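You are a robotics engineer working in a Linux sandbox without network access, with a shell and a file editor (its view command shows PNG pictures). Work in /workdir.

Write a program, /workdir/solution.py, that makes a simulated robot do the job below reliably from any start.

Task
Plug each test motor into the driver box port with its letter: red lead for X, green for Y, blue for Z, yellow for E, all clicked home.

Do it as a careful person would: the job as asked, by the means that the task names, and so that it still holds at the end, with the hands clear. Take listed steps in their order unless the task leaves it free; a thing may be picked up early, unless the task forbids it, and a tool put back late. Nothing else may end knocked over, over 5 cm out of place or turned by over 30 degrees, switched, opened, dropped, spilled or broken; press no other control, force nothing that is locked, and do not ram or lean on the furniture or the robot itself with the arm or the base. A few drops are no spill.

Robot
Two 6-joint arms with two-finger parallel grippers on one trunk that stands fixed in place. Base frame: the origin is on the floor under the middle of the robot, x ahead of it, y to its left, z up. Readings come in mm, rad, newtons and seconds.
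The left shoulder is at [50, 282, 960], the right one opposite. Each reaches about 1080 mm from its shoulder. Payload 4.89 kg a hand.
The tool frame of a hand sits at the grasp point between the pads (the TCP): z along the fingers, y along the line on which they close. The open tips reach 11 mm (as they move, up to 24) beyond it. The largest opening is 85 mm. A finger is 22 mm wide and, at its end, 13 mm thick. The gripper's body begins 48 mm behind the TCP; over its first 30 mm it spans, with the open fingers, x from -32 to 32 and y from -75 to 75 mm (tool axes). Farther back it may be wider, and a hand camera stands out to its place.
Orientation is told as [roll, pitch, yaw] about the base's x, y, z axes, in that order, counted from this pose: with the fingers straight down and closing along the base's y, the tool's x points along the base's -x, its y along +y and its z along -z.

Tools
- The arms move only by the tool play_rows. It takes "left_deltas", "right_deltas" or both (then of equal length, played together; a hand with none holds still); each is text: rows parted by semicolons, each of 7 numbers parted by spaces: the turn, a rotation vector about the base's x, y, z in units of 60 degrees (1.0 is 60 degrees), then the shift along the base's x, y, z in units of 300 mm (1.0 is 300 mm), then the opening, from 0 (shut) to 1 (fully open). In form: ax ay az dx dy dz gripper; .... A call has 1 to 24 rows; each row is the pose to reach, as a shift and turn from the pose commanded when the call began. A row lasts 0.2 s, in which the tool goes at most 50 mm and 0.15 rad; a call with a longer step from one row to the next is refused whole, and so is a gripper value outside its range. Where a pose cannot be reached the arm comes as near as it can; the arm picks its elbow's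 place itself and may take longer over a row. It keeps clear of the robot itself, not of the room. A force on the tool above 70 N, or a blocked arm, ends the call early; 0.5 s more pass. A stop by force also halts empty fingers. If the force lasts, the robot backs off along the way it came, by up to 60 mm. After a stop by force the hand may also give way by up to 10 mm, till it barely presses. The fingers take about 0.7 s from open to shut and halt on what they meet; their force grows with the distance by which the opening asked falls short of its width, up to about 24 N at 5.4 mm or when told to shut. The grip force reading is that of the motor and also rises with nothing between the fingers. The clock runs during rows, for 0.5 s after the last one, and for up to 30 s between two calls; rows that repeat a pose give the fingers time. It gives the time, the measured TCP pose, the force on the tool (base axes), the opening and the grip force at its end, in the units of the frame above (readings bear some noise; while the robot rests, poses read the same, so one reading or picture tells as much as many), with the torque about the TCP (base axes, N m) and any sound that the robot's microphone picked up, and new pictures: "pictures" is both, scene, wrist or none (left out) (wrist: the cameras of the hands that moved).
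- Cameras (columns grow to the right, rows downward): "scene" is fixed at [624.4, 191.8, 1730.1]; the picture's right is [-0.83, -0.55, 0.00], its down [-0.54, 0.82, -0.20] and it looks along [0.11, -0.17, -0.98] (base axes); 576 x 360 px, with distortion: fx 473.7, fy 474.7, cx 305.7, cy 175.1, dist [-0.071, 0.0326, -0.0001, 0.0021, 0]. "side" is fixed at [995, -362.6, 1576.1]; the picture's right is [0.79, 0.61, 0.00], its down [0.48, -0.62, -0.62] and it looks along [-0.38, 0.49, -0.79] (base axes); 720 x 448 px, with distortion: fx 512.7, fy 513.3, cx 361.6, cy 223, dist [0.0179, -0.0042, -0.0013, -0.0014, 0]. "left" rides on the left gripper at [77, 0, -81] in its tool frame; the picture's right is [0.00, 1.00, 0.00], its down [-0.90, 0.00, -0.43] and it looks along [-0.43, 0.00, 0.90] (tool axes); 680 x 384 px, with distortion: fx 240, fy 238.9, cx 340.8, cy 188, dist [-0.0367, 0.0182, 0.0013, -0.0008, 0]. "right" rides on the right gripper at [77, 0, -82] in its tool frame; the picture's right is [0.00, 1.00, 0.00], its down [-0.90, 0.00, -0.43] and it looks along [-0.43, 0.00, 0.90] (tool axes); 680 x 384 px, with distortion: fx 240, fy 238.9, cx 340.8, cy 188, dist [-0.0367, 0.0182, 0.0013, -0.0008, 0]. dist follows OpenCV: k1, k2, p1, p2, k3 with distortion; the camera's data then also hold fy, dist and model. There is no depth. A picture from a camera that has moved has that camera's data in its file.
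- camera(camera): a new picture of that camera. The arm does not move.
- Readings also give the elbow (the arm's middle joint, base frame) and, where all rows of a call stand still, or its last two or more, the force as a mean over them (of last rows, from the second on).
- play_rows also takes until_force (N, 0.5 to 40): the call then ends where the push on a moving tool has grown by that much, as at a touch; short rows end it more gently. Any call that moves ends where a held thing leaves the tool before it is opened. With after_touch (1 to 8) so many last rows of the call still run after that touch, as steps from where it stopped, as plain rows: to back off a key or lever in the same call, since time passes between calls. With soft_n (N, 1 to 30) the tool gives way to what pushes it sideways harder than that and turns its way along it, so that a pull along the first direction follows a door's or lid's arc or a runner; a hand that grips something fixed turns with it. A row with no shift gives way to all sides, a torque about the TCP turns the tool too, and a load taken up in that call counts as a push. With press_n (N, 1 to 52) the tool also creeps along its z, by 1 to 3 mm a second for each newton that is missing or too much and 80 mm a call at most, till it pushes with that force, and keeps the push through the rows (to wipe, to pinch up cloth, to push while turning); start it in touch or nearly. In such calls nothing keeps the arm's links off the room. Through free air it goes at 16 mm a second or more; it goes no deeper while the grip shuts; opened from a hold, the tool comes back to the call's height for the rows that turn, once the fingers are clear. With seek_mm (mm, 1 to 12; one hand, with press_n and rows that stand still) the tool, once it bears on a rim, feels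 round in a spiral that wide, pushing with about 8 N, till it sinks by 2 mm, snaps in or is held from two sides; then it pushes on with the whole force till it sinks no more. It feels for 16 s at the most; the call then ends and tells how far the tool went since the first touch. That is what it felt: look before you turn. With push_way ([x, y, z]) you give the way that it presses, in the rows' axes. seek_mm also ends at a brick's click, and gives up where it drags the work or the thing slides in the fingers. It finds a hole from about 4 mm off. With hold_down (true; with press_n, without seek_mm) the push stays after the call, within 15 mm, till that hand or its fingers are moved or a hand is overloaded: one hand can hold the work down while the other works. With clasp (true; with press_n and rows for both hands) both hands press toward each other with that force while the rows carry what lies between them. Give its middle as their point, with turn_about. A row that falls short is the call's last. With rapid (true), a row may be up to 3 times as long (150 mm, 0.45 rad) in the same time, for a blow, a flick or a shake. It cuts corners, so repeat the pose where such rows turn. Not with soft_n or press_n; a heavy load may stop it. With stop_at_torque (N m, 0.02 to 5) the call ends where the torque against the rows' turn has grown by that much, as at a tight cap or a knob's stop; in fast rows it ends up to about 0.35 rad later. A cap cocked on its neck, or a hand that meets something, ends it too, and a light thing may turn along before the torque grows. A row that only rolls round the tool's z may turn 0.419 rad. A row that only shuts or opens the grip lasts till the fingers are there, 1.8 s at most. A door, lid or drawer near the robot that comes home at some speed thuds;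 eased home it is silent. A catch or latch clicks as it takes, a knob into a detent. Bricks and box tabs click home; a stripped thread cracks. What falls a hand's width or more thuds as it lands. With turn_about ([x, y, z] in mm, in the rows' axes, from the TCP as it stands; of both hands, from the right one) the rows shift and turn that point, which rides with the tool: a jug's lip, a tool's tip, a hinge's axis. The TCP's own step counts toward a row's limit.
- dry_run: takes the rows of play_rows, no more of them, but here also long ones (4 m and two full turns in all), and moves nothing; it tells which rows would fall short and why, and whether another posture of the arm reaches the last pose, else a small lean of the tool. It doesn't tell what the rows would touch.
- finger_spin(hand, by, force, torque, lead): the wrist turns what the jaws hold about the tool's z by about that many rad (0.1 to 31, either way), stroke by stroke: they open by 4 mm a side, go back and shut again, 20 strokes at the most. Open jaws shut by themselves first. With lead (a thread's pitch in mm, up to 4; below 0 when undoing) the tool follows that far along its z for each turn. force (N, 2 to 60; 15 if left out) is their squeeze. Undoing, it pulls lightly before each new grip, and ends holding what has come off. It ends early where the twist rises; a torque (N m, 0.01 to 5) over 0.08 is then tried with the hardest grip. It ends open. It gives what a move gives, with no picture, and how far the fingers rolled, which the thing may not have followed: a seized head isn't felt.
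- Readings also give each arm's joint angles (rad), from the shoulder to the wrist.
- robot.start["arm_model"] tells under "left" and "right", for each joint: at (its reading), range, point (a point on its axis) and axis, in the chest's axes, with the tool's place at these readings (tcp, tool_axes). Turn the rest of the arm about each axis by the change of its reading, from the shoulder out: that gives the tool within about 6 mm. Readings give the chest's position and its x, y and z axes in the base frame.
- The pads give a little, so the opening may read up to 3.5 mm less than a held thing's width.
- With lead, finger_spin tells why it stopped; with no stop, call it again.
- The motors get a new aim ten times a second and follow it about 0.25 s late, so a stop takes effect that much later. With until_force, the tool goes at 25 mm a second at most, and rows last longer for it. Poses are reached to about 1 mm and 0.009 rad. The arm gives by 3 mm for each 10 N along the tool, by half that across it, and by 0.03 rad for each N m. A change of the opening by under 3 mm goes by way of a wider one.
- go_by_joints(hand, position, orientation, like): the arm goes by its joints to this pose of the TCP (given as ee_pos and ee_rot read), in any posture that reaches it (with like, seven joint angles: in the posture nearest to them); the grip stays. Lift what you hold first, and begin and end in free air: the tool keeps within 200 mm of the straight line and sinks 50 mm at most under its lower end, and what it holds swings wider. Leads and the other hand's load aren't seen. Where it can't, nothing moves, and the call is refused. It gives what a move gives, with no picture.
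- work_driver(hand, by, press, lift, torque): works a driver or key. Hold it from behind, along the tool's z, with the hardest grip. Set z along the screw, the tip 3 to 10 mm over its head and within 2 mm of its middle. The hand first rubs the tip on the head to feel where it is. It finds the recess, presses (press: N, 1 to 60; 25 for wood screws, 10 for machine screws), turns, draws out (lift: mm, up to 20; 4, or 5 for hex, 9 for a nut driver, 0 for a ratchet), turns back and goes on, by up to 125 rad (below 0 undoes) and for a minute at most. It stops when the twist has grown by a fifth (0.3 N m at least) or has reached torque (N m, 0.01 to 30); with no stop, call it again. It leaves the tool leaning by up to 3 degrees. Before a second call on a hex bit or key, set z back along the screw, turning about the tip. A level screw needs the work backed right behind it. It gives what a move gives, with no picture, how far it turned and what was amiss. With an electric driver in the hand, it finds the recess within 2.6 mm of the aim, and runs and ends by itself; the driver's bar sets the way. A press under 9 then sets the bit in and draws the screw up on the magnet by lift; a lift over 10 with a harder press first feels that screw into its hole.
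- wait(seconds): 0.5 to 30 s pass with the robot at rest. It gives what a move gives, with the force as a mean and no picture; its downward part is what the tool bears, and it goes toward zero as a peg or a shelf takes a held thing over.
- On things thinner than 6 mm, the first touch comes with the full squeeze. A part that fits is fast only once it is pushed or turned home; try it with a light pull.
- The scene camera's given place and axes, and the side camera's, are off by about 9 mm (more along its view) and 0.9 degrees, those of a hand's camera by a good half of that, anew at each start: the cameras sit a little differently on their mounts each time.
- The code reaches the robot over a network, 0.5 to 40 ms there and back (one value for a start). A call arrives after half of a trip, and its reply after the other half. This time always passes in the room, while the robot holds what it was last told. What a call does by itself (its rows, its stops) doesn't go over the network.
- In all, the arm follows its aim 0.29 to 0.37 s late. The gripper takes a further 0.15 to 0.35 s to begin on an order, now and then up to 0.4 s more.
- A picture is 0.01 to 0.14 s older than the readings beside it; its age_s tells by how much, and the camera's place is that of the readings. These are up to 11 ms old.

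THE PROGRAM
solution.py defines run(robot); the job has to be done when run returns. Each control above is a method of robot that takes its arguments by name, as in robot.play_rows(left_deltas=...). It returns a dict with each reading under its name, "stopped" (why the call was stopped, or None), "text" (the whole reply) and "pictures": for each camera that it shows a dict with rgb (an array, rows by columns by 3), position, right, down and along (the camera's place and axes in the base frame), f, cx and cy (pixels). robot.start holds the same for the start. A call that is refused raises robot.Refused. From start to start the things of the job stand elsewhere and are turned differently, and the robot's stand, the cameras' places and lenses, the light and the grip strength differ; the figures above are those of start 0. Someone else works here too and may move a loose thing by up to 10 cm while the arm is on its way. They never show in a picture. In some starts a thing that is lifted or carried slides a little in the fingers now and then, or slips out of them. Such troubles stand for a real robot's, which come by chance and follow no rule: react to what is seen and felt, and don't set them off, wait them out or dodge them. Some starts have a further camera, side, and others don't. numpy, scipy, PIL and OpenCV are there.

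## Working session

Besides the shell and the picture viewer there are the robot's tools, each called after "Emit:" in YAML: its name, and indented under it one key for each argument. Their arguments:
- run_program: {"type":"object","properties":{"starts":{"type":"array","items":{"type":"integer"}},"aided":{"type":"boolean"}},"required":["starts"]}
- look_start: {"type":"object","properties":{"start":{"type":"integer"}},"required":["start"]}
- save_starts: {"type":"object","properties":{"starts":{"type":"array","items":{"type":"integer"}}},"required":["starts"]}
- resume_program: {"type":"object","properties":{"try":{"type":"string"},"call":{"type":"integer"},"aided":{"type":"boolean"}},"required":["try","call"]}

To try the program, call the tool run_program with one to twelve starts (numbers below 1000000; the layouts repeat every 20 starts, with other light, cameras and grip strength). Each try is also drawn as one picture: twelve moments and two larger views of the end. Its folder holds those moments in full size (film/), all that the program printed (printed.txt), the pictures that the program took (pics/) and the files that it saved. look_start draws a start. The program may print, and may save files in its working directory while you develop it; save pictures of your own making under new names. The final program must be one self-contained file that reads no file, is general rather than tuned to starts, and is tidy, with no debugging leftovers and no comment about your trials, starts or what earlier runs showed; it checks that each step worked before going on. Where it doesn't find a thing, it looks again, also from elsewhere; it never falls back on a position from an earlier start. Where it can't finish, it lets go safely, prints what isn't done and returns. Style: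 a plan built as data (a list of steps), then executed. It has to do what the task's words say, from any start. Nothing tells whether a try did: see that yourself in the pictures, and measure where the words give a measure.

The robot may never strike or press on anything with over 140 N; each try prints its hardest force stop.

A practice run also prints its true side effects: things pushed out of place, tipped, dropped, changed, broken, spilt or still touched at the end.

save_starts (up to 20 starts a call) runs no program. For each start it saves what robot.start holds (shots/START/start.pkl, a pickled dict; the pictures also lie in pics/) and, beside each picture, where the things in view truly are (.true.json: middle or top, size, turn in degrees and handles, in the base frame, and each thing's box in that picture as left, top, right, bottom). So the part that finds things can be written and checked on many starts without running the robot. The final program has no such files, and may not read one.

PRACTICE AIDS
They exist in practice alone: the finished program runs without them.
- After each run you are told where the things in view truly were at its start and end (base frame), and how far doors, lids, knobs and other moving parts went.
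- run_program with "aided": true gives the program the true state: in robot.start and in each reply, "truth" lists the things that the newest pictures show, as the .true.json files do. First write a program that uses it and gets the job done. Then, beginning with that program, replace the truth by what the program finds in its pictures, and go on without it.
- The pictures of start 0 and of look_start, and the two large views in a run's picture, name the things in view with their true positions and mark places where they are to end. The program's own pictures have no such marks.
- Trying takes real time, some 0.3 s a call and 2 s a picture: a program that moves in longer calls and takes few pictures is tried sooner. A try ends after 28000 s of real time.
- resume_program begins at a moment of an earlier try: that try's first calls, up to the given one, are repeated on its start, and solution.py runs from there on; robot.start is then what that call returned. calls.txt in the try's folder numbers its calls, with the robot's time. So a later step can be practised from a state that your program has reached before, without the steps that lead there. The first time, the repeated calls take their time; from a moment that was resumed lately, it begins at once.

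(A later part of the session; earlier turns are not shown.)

Emit:
run_program:
  starts: [300,301,302,303,304,305,306,307,308,309]

```text
start 300: the program ran to its end; ended at 635 s after 226 calls; force stops 0; side effects: none; picture: runs/027_start300/film.png
truly, at the start (base frame, mm): red motor lead middle [776.0, 141.0, 742.0]; red plug middle [826.0, 324.0, 746.0], turned -15.0 degrees; red plug middle [725.0, -42.0, 746.0], turned 165.0 degrees; green motor lead middle [702.0, 27.0, 742.0]; green plug middle [710.0, 217.0, 746.0], turned -2.0 degrees; green plug middle [694.0, -162.0, 746.0], turned 178.0 degrees; blue motor lead middle [863.0, 135.0, 742.0]; blue plug middle [865.0, 321.0, 746.0], turned -12.0 degrees; blue plug middle [875.0, -52.0, 746.0], turned 177.0 degrees; yellow motor lead middle [864.0, 91.0, 744.0]; yellow plug middle [881.0, 279.0, 746.0], turned -1.0 degrees; yellow plug middle [856.0, -96.0, 746.0], turned -178.0 degrees; flank rib middle [737.0, -303.0, 778.0], turned -90.0 degrees
truly, at the end (base frame, mm): red motor lead middle [790.0, 24.0, 753.0]; red plug middle [880.0, 127.0, 766.0], turned -90.0 degrees; red plug middle [880.0, -80.0, 766.0], turned -90.0 degrees; green motor lead middle [790.0, 193.0, 753.0]; green plug middle [880.0, 295.0, 766.0], turned -90.0 degrees; green plug middle [880.0, 88.0, 766.0], turned -90.0 degrees; blue motor lead middle [790.0, -47.0, 752.0]; blue plug middle [880.0, 51.0, 766.0], turned -90.0 degrees; blue plug middle [880.0, -155.0, 766.0], turned -90.0 degrees; yellow motor lead middle [790.0, 115.0, 753.0]; yellow plug middle [880.0, 220.0, 766.0], turned -90.0 degrees; yellow plug middle [880.0, 13.0, 766.0], turned -90.0 degrees; flank rib middle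 [737.0, -303.0, 778.0], turned -90.0 degrees; chest rib middle [849.0, -303.0, 781.0], turned -90.0 degrees; neck frill middle [905.0, -307.0, 780.0], turned -90.0 degrees; loin rib middle [737.0, -395.0, 773.0], turned -90.0 degrees
All four leads are clicked home.

start 301: the program ran to its end; ended at 553 s after 226 calls; force stops 0; side effects: none; picture: runs/027_start301/film.png
truly, at the start (base frame, mm): red motor lead middle [800.0, 98.0, 742.0]; red plug middle [812.0, 288.0, 746.0], turned -3.0 degrees; red plug middle [789.0, -91.0, 746.0], turned 177.0 degrees; green motor lead middle [761.0, 160.0, 743.0]; green plug middle [732.0, 341.0, 746.0], turned 21.0 degrees; green plug middle [715.0, -20.0, 746.0], turned 151.0 degrees; blue motor lead middle [720.0, 70.0, 742.0]; blue plug middle [694.0, 258.0, 746.0], turned 5.0 degrees; blue plug middle [730.0, -117.0, 746.0], turned 174.0 degrees; yellow motor lead middle [874.0, 73.0, 742.0]; yellow plug middle [866.0, 263.0, 746.0], turned 2.0 degrees; yellow plug middle [881.0, -117.0, 746.0], turned -178.0 degrees; flank rib middle [737.0, -303.0, 778.0], turned -90.0 degrees; loin rib middle [737.0, -395.0, 773.0], turned -90.0 degrees
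truly, at the end (base frame, mm): red motor lead middle [790.0, 21.0, 752.0]; red plug middle [880.0, 127.0, 766.0], turned -90.0 degrees; red plug middle [880.0, -80.0, 766.0], turned -90.0 degrees; green motor lead middle [790.0, 191.0, 753.0]; green plug middle [880.0, 295.0, 766.0], turned -90.0 degrees; green plug middle [880.0, 88.0, 766.0], turned -90.0 degrees; blue motor lead middle [789.0, -52.0, 752.0]; blue plug middle [880.0, 51.0, 766.0], turned -90.0 degrees; blue plug middle [880.0, -155.0, 766.0], turned -90.0 degrees; yellow motor lead middle [791.0, 111.0, 751.0]; yellow plug middle [880.0, 219.0, 766.0], turned -90.0 degrees; yellow plug middle [880.0, 13.0, 766.0], turned -90.0 degrees; flank rib middle [737.0, -303.0, 778.0], turned -90.0 degrees; chest rib middle [849.0, -303.0, 781.0], turned -90.0 degrees; neck frill middle [905.0, -307.0, 780.0], turned -90.0 degrees; loin rib middle [737.0, -395.0, 773.0], turned -90.0 degrees
All four leads are clicked home.

start 302: the program ran to its end; ended at 477 s after 184 calls; force stops 0; side effects: none; picture: runs/027_start302/film.png
truly, at the start (base frame, mm): red motor lead middle [816.0, 168.0, 742.0]; red plug middle [800.0, 357.0, 746.0], turned 6.0 degrees; red plug middle [822.0, -21.0, 746.0], turned -179.0 degrees; green motor lead middle [650.0, 141.0, 742.0]; green plug middle [642.0, 331.0, 746.0], turned 3.0 degrees; green plug middle [659.0, -49.0, 746.0], turned -177.0 degrees; blue motor lead middle [696.0, 73.0, 742.0]; blue plug middle [701.0, 263.0, 746.0], turned -2.0 degrees; blue plug middle [691.0, -117.0, 746.0], turned 178.0 degrees; yellow motor lead middle [790.0, 100.0, 742.0]; yellow plug middle [768.0, 288.0, 746.0], turned 8.0 degrees;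 yellow plug middle [806.0, -89.0, 746.0], turned -177.0 degrees; flank rib middle [687.0, -253.0, 778.0], turned -90.0 degrees; chest rib middle [799.0, -253.0, 781.0], turned -90.0 degrees; loin rib middle [687.0, -345.0, 773.0], turned -90.0 degrees; dinosaur spine middle [743.0, -375.0, 772.0], turned -90.0 degrees
truly, at the end (base frame, mm): red motor lead middle [740.0, 77.0, 753.0]; red plug middle [829.0, 177.0, 767.0], turned -89.0 degrees; red plug middle [830.0, -30.0, 766.0], turned -90.0 degrees; green motor lead middle [740.0, 241.0, 755.0]; green plug middle [830.0, 345.0, 766.0], turned -90.0 degrees; green plug middle [830.0, 139.0, 766.0], turned -90.0 degrees; blue motor lead middle [742.0, 9.0, 753.0]; blue plug middle [830.0, 100.0, 766.0], turned -90.0 degrees; blue plug middle [830.0, -105.0, 766.0], turned -90.0 degrees; yellow motor lead middle [740.0, 169.0, 754.0]; yellow plug middle [830.0, 269.0, 766.0], turned -90.0 degrees; yellow plug middle [830.0, 63.0, 766.0], turned -90.0 degrees; flank rib middle [687.0, -253.0, 778.0], turned -90.0 degrees; chest rib middle [799.0, -253.0, 781.0], turned -90.0 degrees; neck frill middle [855.0, -257.0, 780.0], turned -90.0 degrees; loin rib middle [687.0, -345.0, 773.0], turned -90.0 degrees
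All four leads are clicked home.

start 303: the program ran to its end; ended at 588 s after 227 calls; force stops 0; side effects: none; picture: runs/027_start303/film.png
truly, at the start (base frame, mm): red motor lead middle [757.0, 95.0, 742.0]; red plug middle [770.0, 284.0, 746.0], turned -4.0 degrees; red plug middle [744.0, -95.0, 746.0], turned 176.0 degrees; green motor lead middle [689.0, -33.0, 742.0]; green plug middle [677.0, 156.0, 746.0], turned 4.0 degrees; green plug middle [701.0, -223.0, 746.0], turned -176.0 degrees; blue motor lead middle [748.0, 213.0, 742.0]; blue plug middle [784.0, 400.0, 746.0], turned -11.0 degrees; blue plug middle [711.0, 27.0, 746.0], turned 169.0 degrees; yellow motor lead middle [792.0, -17.0, 742.0]; yellow plug middle [788.0, 173.0, 746.0], turned 1.0 degrees; yellow plug middle [796.0, -207.0, 746.0], turned -179.0 degrees; flank rib middle [687.0, -303.0, 778.0], turned -90.0 degrees; chest rib middle [799.0, -303.0, 781.0], turned -90.0 degrees; loin rib middle [687.0, -395.0, 773.0], turned -90.0 degrees; neck frill middle [855.0, -307.0, 780.0], turned -90.0 degrees
truly, at the end (base frame, mm): red motor lead middle [741.0, 31.0, 752.0]; red plug middle [830.0, 126.0, 766.0], turned -90.0 degrees; red plug middle [830.0, -80.0, 766.0], turned -90.0 degrees; green motor lead middle [740.0, 192.0, 754.0]; green plug middle [830.0, 295.0, 766.0], turned -90.0 degrees; green plug middle [830.0, 89.0, 766.0], turned -90.0 degrees; blue motor lead middle [740.0, -52.0, 753.0]; blue plug middle [830.0, 51.0, 766.0], turned -90.0 degrees; blue plug middle [830.0, -155.0, 766.0], turned -90.0 degrees; yellow motor lead middle [741.0, 111.0, 752.0]; yellow plug middle [830.0, 219.0, 766.0], turned -90.0 degrees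; yellow plug middle [830.0, 13.0, 766.0], turned -90.0 degrees; flank rib middle [687.0, -303.0, 778.0], turned -90.0 degrees; chest rib middle [799.0, -303.0, 781.0], turned -90.0 degrees; neck frill middle [855.0, -307.0, 780.0], turned -90.0 degrees; loin rib middle [687.0, -395.0, 773.0], turned -90.0 degrees
All four leads are clicked home.

start 304: the program ran to its end; ended at 557 s after 218 calls; force stops 0; side effects: none; picture: runs/027_start304/film.png
truly, at the start (base frame, mm): red motor lead middle [791.0, 60.0, 742.0]; red plug middle [799.0, 250.0, 746.0], turned -2.0 degrees; red plug middle [783.0, -130.0, 746.0], turned 178.0 degrees; green motor lead middle [726.0, 178.0, 742.0]; green plug middle [750.0, 366.0, 746.0], turned -7.0 degrees; green plug middle [703.0, -11.0, 746.0], turned 173.0 degrees; blue motor lead middle [787.0, 238.0, 742.0]; blue plug middle [827.0, 424.0, 746.0], turned -12.0 degrees; blue plug middle [747.0, 53.0, 746.0], turned 168.0 degrees; yellow motor lead middle [817.0, 136.0, 742.0]; yellow plug middle [820.0, 326.0, 746.0], turned -4.0 degrees; yellow plug middle [821.0, -54.0, 746.0], turned -179.0 degrees; flank rib middle [737.0, -253.0, 778.0], turned -90.0 degrees; loin rib middle [737.0, -345.0, 773.0], turned -90.0 degrees; chest rib middle [849.0, -253.0, 781.0], turned -90.0 degrees
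truly, at the end (base frame, mm): red motor lead middle [790.0, 70.0, 753.0]; red plug middle [880.0, 177.0, 766.0], turned -90.0 degrees; red plug middle [880.0, -30.0, 766.0], turned -90.0 degrees; green motor lead middle [790.0, 243.0, 753.0]; green plug middle [880.0, 345.0, 766.0], turned -90.0 degrees; green plug middle [880.0, 139.0, 766.0], turned -90.0 degrees; blue motor lead middle [790.0, -1.0, 753.0]; blue plug middle [880.0, 100.0, 766.0], turned -90.0 degrees; blue plug middle [880.0, -105.0, 766.0], turned -90.0 degrees; yellow motor lead middle [791.0, 161.0, 751.0]; yellow plug middle [880.0, 269.0, 766.0], turned -90.0 degrees; yellow plug middle [880.0, 63.0, 766.0], turned -90.0 degrees; flank rib middle [737.0, -253.0, 778.0], turned -90.0 degrees; chest rib middle [849.0, -253.0, 781.0], turned -90.0 degrees; neck frill middle [905.0, -257.0, 780.0], turned -90.0 degrees; loin rib middle [737.0, -345.0, 773.0], turned -90.0 degrees
All four leads are clicked home.

start 305: the program ran to its end; ended at 496 s after 198 calls; force stops 0; side effects: none; picture: runs/027_start305/film.png
truly, at the start (base frame, mm): red motor lead middle [771.0, 135.0, 742.0]; red plug middle [747.0, 324.0, 746.0], turned 7.0 degrees; red plug middle [794.0, -53.0, 746.0], turned -173.0 degrees; green motor lead middle [705.0, -52.0, 742.0]; green plug middle [716.0, 138.0, 746.0], turned -3.0 degrees; green plug middle [694.0, -242.0, 746.0], turned 177.0 degrees; blue motor lead middle [726.0, 10.0, 742.0]; blue plug middle [735.0, 199.0, 746.0], turned -3.0 degrees; blue plug middle [717.0, -180.0, 746.0], turned 177.0 degrees; yellow motor lead middle [834.0, 46.0, 742.0]; yellow plug middle [840.0, 236.0, 746.0], turned -2.0 degrees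; yellow plug middle [829.0, -144.0, 746.0], turned 178.0 degrees; flank rib middle [737.0, -303.0, 778.0], turned -90.0 degrees
truly, at the end (base frame, mm): red motor lead middle [790.0, 23.0, 754.0]; red plug middle [880.0, 127.0, 766.0], turned -90.0 degrees; red plug middle [880.0, -80.0, 766.0], turned -90.0 degrees; green motor lead middle [790.0, 192.0, 753.0]; green plug middle [880.0, 294.0, 766.0], turned -90.0 degrees; green plug middle [880.0, 88.0, 766.0], turned -90.0 degrees; blue motor lead middle [791.0, -45.0, 752.0]; blue plug middle [880.0, 51.0, 766.0], turned -90.0 degrees; blue plug middle [880.0, -155.0, 766.0], turned -90.0 degrees; yellow motor lead middle [791.0, 111.0, 751.0]; yellow plug middle [880.0, 219.0, 766.0], turned -90.0 degrees; yellow plug middle [880.0, 13.0, 766.0], turned -90.0 degrees; flank rib middle [737.0, -303.0, 778.0], turned -90.0 degrees; chest rib middle [849.0, -303.0, 781.0], turned -90.0 degrees; neck frill middle [905.0, -307.0, 780.0], turned -90.0 degrees; loin rib middle [737.0, -395.0, 773.0], turned -90.0 degrees
All four leads are clicked home.

start 306: the program ran to its end; ended at 560 s after 213 calls; force stops 0; side effects: none; picture: runs/027_start306/film.png
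truly, at the start (base frame, mm): red motor lead middle [827.0, 122.0, 742.0]; red plug middle [832.0, 312.0, 746.0], turned -1.0 degrees; red plug middle [823.0, -68.0, 746.0], turned 179.0 degrees; green motor lead middle [648.0, 102.0, 742.0]; green plug middle [663.0, 291.0, 746.0], turned -5.0 degrees; green plug middle [633.0, -88.0, 746.0], turned 175.0 degrees; blue motor lead middle [730.0, -17.0, 744.0]; blue plug middle [700.0, 166.0, 746.0], turned -3.0 degrees; blue plug middle [785.0, -197.0, 746.0], turned -167.0 degrees; yellow motor lead middle [752.0, 89.0, 742.0]; yellow plug middle [769.0, 277.0, 746.0], turned -5.0 degrees; yellow plug middle [722.0, -99.0, 746.0], turned 171.0 degrees; flank rib middle [687.0, -303.0, 778.0], turned -90.0 degrees; loin rib middle [687.0, -395.0, 773.0], turned -90.0 degrees; chest rib middle [799.0, -303.0, 781.0], turned -90.0 degrees; dinosaur spine middle [743.0, -425.0, 772.0], turned -90.0 degrees
truly, at the end (base frame, mm): red motor lead middle [741.0, 28.0, 751.0]; red plug middle [830.0, 127.0, 766.0], turned -90.0 degrees; red plug middle [830.0, -80.0, 766.0], turned -90.0 degrees; green motor lead middle [740.0, 194.0, 753.0]; green plug middle [830.0, 295.0, 766.0], turned -90.0 degrees; green plug middle [830.0, 89.0, 766.0], turned -90.0 degrees; blue motor lead middle [740.0, -55.0, 753.0]; blue plug middle [830.0, 51.0, 766.0], turned -90.0 degrees; blue plug middle [830.0, -155.0, 766.0], turned -90.0 degrees; yellow motor lead middle [742.0, 106.0, 753.0]; yellow plug middle [830.0, 219.0, 766.0], turned -90.0 degrees; yellow plug middle [830.0, 13.0, 766.0], turned -90.0 degrees; flank rib middle [687.0, -303.0, 778.0], turned -90.0 degrees; chest rib middle [799.0, -303.0, 781.0], turned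 -90.0 degrees; neck frill middle [855.0, -307.0, 780.0], turned -90.0 degrees; loin rib middle [687.0, -395.0, 773.0], turned -90.0 degrees
All four leads are clicked home.

start 307: the program ran to its end; ended at 1418 s after 538 calls; force stops 0; side effects: none; picture: runs/027_start307/film.png
truly, at the start (base frame, mm): red motor lead middle [788.0, 253.0, 742.0]; red plug middle [823.0, 440.0, 746.0], turned -11.0 degrees; red plug middle [768.0, 64.0, 746.0], turned 179.0 degrees; green motor lead middle [747.0, 16.0, 742.0]; green plug middle [719.0, 204.0, 746.0], turned 6.0 degrees; green plug middle [777.0, -172.0, 746.0], turned -171.0 degrees; blue motor lead middle [705.0, 194.0, 742.0]; blue plug middle [681.0, 382.0, 746.0], turned 7.0 degrees; blue plug middle [729.0, 5.0, 746.0], turned -173.0 degrees; yellow motor lead middle [797.0, 1.0, 744.0]; yellow plug middle [764.0, 186.0, 746.0], turned 10.0 degrees; yellow plug middle [853.0, -174.0, 749.0], turned -169.0 degrees; flank rib middle [687.0, -253.0, 778.0], turned -90.0 degrees; chest rib middle [799.0, -253.0, 781.0], turned -90.0 degrees; loin rib middle [687.0, -345.0, 773.0], turned -90.0 degrees; dinosaur spine middle [743.0, -375.0, 772.0], turned -90.0 degrees
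truly, at the end (base frame, mm): red motor lead middle [745.0, 64.0, 754.0]; red plug middle [830.0, 177.0, 766.0], turned -91.0 degrees; red plug middle [830.0, -30.0, 766.0], turned -90.0 degrees; green motor lead middle [740.0, 240.0, 753.0]; green plug middle [830.0, 345.0, 766.0], turned -90.0 degrees; green plug middle [830.0, 138.0, 766.0], turned -90.0 degrees; blue motor lead middle [739.0, -2.0, 755.0]; blue plug middle [830.0, 100.0, 766.0], turned -90.0 degrees; blue plug middle [830.0, -105.0, 766.0], turned -90.0 degrees; yellow motor lead middle [734.0, -36.0, 743.0]; yellow plug middle [591.0, 80.0, 725.0], turned 27.0 degrees; yellow plug middle [820.0, -164.0, 752.0], turned 129.0 degrees; flank rib middle [687.0, -253.0, 778.0], turned -90.0 degrees; chest rib middle [799.0, -253.0, 781.0], turned -90.0 degrees; neck frill middle [855.0, -257.0, 780.0], turned -90.0 degrees; loin rib middle [687.0, -345.0, 773.0], turned -90.0 degrees
Not done: no plug is clicked home in port E, motor E.

start 308: the program ran to its end; ended at 536 s after 207 calls; force stops 0; side effects: none; picture: runs/027_start308/film.png
truly, at the start (base frame, mm): red motor lead middle [862.0, 178.0, 743.0]; red plug middle [875.0, 361.0, 746.0], turned 11.0 degrees; red plug middle [765.0, 28.0, 750.0], turned 130.0 degrees; green motor lead middle [782.0, 128.0, 742.0]; green plug middle [784.0, 318.0, 746.0], turned -1.0 degrees; green plug middle [779.0, -62.0, 746.0], turned 179.0 degrees; blue motor lead middle [728.0, -4.0, 742.0]; blue plug middle [764.0, 183.0, 746.0], turned -11.0 degrees; blue plug middle [693.0, -190.0, 746.0], turned 169.0 degrees; yellow motor lead middle [832.0, 2.0, 744.0]; yellow plug middle [792.0, 180.0, 750.0],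 turned 27.0 degrees; yellow plug middle [808.0, -184.0, 746.0], turned 164.0 degrees; flank rib middle [737.0, -303.0, 778.0], turned -90.0 degrees; chest rib middle [849.0, -303.0, 781.0], turned -90.0 degrees; loin rib middle [737.0, -395.0, 773.0], turned -90.0 degrees; dinosaur spine middle [793.0, -425.0, 772.0], turned -90.0 degrees
truly, at the end (base frame, mm): red motor lead middle [790.0, 25.0, 752.0]; red plug middle [880.0, 127.0, 766.0], turned -90.0 degrees; red plug middle [880.0, -80.0, 766.0], turned -90.0 degrees; green motor lead middle [791.0, 188.0, 751.0]; green plug middle [880.0, 295.0, 766.0], turned -90.0 degrees; green plug middle [880.0, 89.0, 766.0], turned -90.0 degrees; blue motor lead middle [791.0, -43.0, 754.0]; blue plug middle [880.0, 51.0, 766.0], turned -90.0 degrees; blue plug middle [880.0, -155.0, 766.0], turned -90.0 degrees; yellow motor lead middle [790.0, 114.0, 754.0]; yellow plug middle [880.0, 220.0, 766.0], turned -90.0 degrees; yellow plug middle [880.0, 13.0, 766.0], turned -90.0 degrees; flank rib middle [737.0, -303.0, 778.0], turned -90.0 degrees; chest rib middle [849.0, -303.0, 781.0], turned -90.0 degrees; neck frill middle [905.0, -307.0, 780.0], turned -90.0 degrees; loin rib middle [737.0, -395.0, 773.0], turned -90.0 degrees
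All four leads are clicked home.

start 309: the program ran to its end; ended at 552 s after 211 calls; force stops 0; side effects: none; picture: runs/027_start309/film.png
truly, at the start (base frame, mm): red motor lead middle [850.0, 197.0, 742.0]; red plug middle [832.0, 387.0, 746.0], turned 8.0 degrees; red plug middle [864.0, 8.0, 746.0], turned -175.0 degrees; green motor lead middle [771.0, 118.0, 742.0]; green plug middle [821.0, 301.0, 746.0], turned -17.0 degrees; green plug middle [718.0, -64.0, 746.0], turned 164.0 degrees; blue motor lead middle [782.0, -36.0, 744.0]; blue plug middle [745.0, 150.0, 746.0], turned 12.0 degrees; blue plug middle [812.0, -223.0, 746.0], turned -171.0 degrees; yellow motor lead middle [834.0, 31.0, 742.0]; yellow plug middle [830.0, 221.0, 746.0], turned 1.0 degrees; yellow plug middle [837.0, -159.0, 746.0], turned -179.0 degrees; flank rib middle [737.0, -303.0, 778.0], turned -90.0 degrees; loin rib middle [737.0, -395.0, 773.0], turned -90.0 degrees; chest rib middle [849.0, -303.0, 781.0], turned -90.0 degrees; dinosaur spine middle [793.0, -425.0, 772.0], turned -90.0 degrees
truly, at the end (base frame, mm): red motor lead middle [791.0, 28.0, 752.0]; red plug middle [880.0, 127.0, 766.0], turned -90.0 degrees; red plug middle [880.0, -80.0, 766.0], turned -90.0 degrees; green motor lead middle [790.0, 190.0, 754.0]; green plug middle [880.0, 295.0, 766.0], turned -90.0 degrees; green plug middle [880.0, 88.0, 766.0], turned -90.0 degrees; blue motor lead middle [792.0, -42.0, 753.0]; blue plug middle [880.0, 50.0, 766.0], turned -90.0 degrees; blue plug middle [880.0, -155.0, 766.0], turned -90.0 degrees; yellow motor lead middle [792.0, 120.0, 753.0]; yellow plug middle [880.0, 220.0, 766.0], turned -90.0 degrees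; yellow plug middle [880.0, 13.0, 766.0], turned -90.0 degrees; flank rib middle [737.0, -303.0, 778.0], turned -90.0 degrees; chest rib middle [849.0, -303.0, 781.0], turned -90.0 degrees; neck frill middle [905.0, -307.0, 780.0], turned -90.0 degrees; large tail bone middle [849.0, -393.0, 769.0], turned -90.0 degrees
All four leads are clicked home.
```

View /workdir/runs/027_start300/film.png

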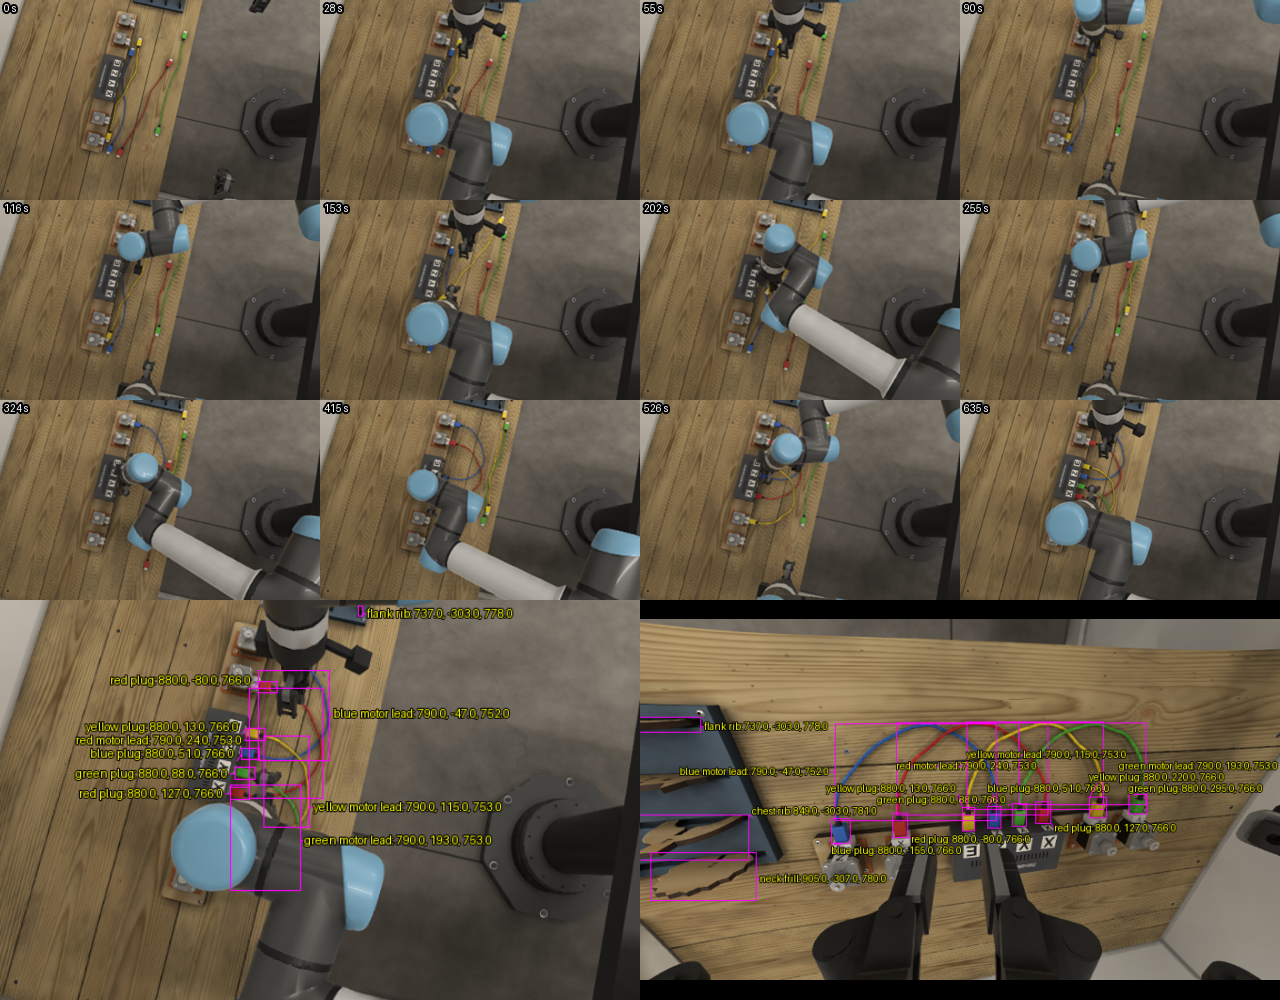

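View /workdir/runs/027_start307/film.png

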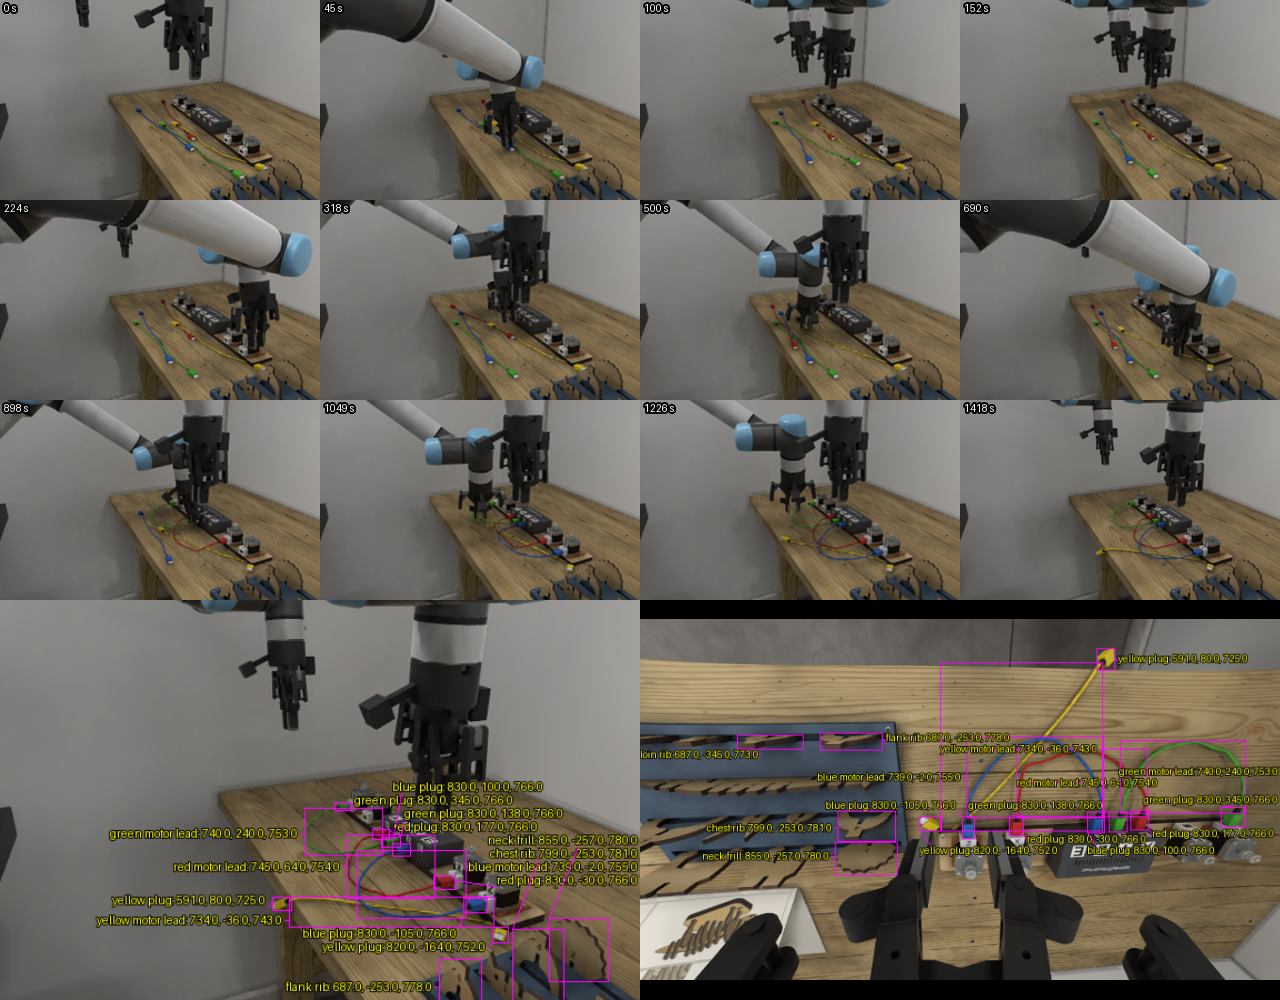

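```bash
cd /workdir && cp solution.py solution_final_v1.py && ls runs/027_start307 runs/027_start307/film && cat runs/027_start307/printed.txt; ls runs/027_start307/pics | wc -l
```

```text
runs/027_start307:
calls.txt
film
film.png
pics
printed.txt
solution.py

runs/027_start307/film:
00_0s.png
01_45s.png
02_100s.png
03_152s.png
04_224s.png
05_318s.png
06_500s.png
07_690s.png
08_898s.png
09_1049s.png
10_1226s.png
11_1418s.png
Not done: no plug is clicked home in port E, motor E.
394
```

```bash
cd /workdir && cat t22.py; sed -n 1,140p runs/027_start307/calls.txt | cut -c1-150; ls runs/027_start307/pics | head -80 | tr '\n' ' '
```

```text
import pickle,sys,numpy as np,cv2
from PIL import Image
d=sys.argv[1]; ns=list(map(int,sys.argv[2:]))
rec=pickle.load(open(d+'/rec.pkl','rb'))
ims=[p['rgb'] for q in rec if q['n'] in ns for k,p in q['pictures'].items() if k in('left','right')]
while len(ims)%2: ims.append(ims[0]*0)
Image.fromarray(np.vstack([np.hstack(ims[i:i+2]) for i in range(0,len(ims),2)]).astype('uint8')).save('v/a.png')
1 6.5 s play_rows
2 15.0 s play_rows
3 17.4 s play_rows
4 20.5 s play_rows
5 22.6 s play_rows
6 29.3 s play_rows
7 38.5 s play_rows
8 39.4 s play_rows
9 40.8 s play_rows
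10 43.5 s play_rows
11 44.8 s play_rows
12 54.7 s play_rows
13 56.8 s play_rows
14 58.6 s play_rows
15 59.9 s play_rows
16 63.8 s play_rows
17 72.8 s play_rows
18 73.7 s play_rows
19 75.1 s play_rows
20 76.2 s play_rows
21 78.9 s play_rows
22 80.2 s play_rows
23 90.8 s play_rows
24 92.8 s play_rows
25 94.5 s play_rows
26 95.8 s play_rows
27 99.8 s play_rows
28 108.1 s play_rows
29 109.0 s play_rows
30 110.5 s play_rows
31 113.2 s play_rows
32 114.7 s play_rows
33 117.8 s play_rows
34 119.5 s play_rows
35 121.2 s play_rows
36 122.5 s play_rows
37 126.0 s play_rows
38 134.5 s play_rows
39 135.4 s play_rows
40 136.8 s play_rows
41 137.9 s play_rows
42 140.6 s play_rows
43 142.1 s play_rows
44 143.3 s play_rows
45 144.4 s play_rows
46 147.0 s play_rows
47 148.3 s play_rows
48 151.6 s play_rows
49 160.0 s play_rows
50 160.9 s play_rows
51 162.3 s play_rows
52 163.4 s play_rows
53 166.1 s play_rows
54 167.4 s play_rows
55 168.7 s play_rows
56 169.8 s play_rows
57 172.4 s play_rows
58 173.7 s play_rows
59 177.2 s play_rows
60 185.4 s play_rows
61 186.3 s play_rows
62 187.8 s play_rows
63 188.9 s play_rows
64 191.6 s play_rows
65 192.9 s play_rows
66 194.1 s play_rows
67 195.3 s play_rows
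68 198.4 s play_rows
69 199.7 s play_rows
70 203.2 s play_rows
71 211.6 s play_rows
72 212.4 s play_rows
73 213.9 s play_rows
74 216.6 s play_rows
75 217.9 s play_rows
76 219.1 s play_rows
77 220.2 s play_rows
78 222.3 s play_rows
79 223.6 s play_rows
80 227.3 s play_rows
81 237.0 s play_rows
82 237.8 s play_rows
83 239.3 s play_rows
84 242.0 s play_rows
85 243.5 s play_rows
86 244.8 s play_rows
87 245.9 s play_rows
88 248.6 s play_rows
89 249.9 s play_rows
90 253.6 s play_rows
91 262.8 s play_rows
92 263.7 s play_rows
93 265.2 s play_rows
94 268.1 s play_rows
95 269.4 s play_rows
96 270.6 s play_rows
97 271.7 s play_rows
98 274.6 s play_rows
99 275.9 s play_rows
100 279.6 s play_rows
101 288.9 s play_rows
102 289.8 s play_rows
103 291.3 s play_rows
104 294.0 s play_rows
105 295.5 s play_rows
106 299.4 s play_rows
107 301.5 s play_rows
108 303.4 s play_rows
109 304.7 s play_rows
110 308.8 s play_rows
111 317.7 s play_rows
112 318.6 s play_rows
113 320.0 s play_rows
114 322.9 s play_rows
115 324.2 s play_rows
116 327.9 s play_rows
117 330.0 s play_rows
118 331.9 s play_rows
119 333.1 s play_rows
120 336.9 s play_rows
121 347.0 s play_rows
122 347.9 s play_rows
123 349.4 s play_rows
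124 352.1 s play_rows
125 353.4 s play_rows
126 356.4 s play_rows
127 358.1 s play_rows
128 360.0 s play_rows
129 361.3 s play_rows
130 364.8 s play_rows
131 373.4 s play_rows
132 374.3 s play_rows
133 375.8 s play_rows
134 378.4 s play_rows
135 379.7 s play_rows
136 380.6 s play_rows
137 384.5 s play_rows
138 388.8 s play_rows
139 390.7 s play_rows
140 392.0 s play_rows
000_left.json 000_left.png 000_right.json 000_right.png 000_scene.json 000_scene.png 000_side.json 000_side.png 001_left.json 001_left.png 001_right.json 001_right.png 003_left.json 003_left.png 003_right.json 003_right.png 005_left.json 005_left.png 005_right.json 005_right.png 006_left.json 006_left.png 006_right.json 006_right.png 008_left.json 008_left.png 008_right.json 008_right.png 009_left.json 009_left.png 009_right.json 009_right.png 013_right.json 013_right.png 024_left.json 024_left.png 024_right.json 024_right.png 027_left.json 027_left.png 038_left.json 038_left.png 038_right.json 038_right.png 042_right.json 042_right.png 052_left.json 052_left.png 052_right.json 052_right.png 055_right.json 055_right.png 065_left.json 065_left.png 065_right.json 065_right.png 069_right.json 069_right.png 079_left.json 079_left.png 079_right.json 079_right.png 082_right.json 082_right.png 092_left.json 092_left.png 092_right.json 092_right.png 095_right.json 095_right.png 104_left.json 104_left.png 104_right.json 104_right.png 107_right.json 107_right.png 116_left.json 116_left.png 116_right.json 116_right.png 
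```

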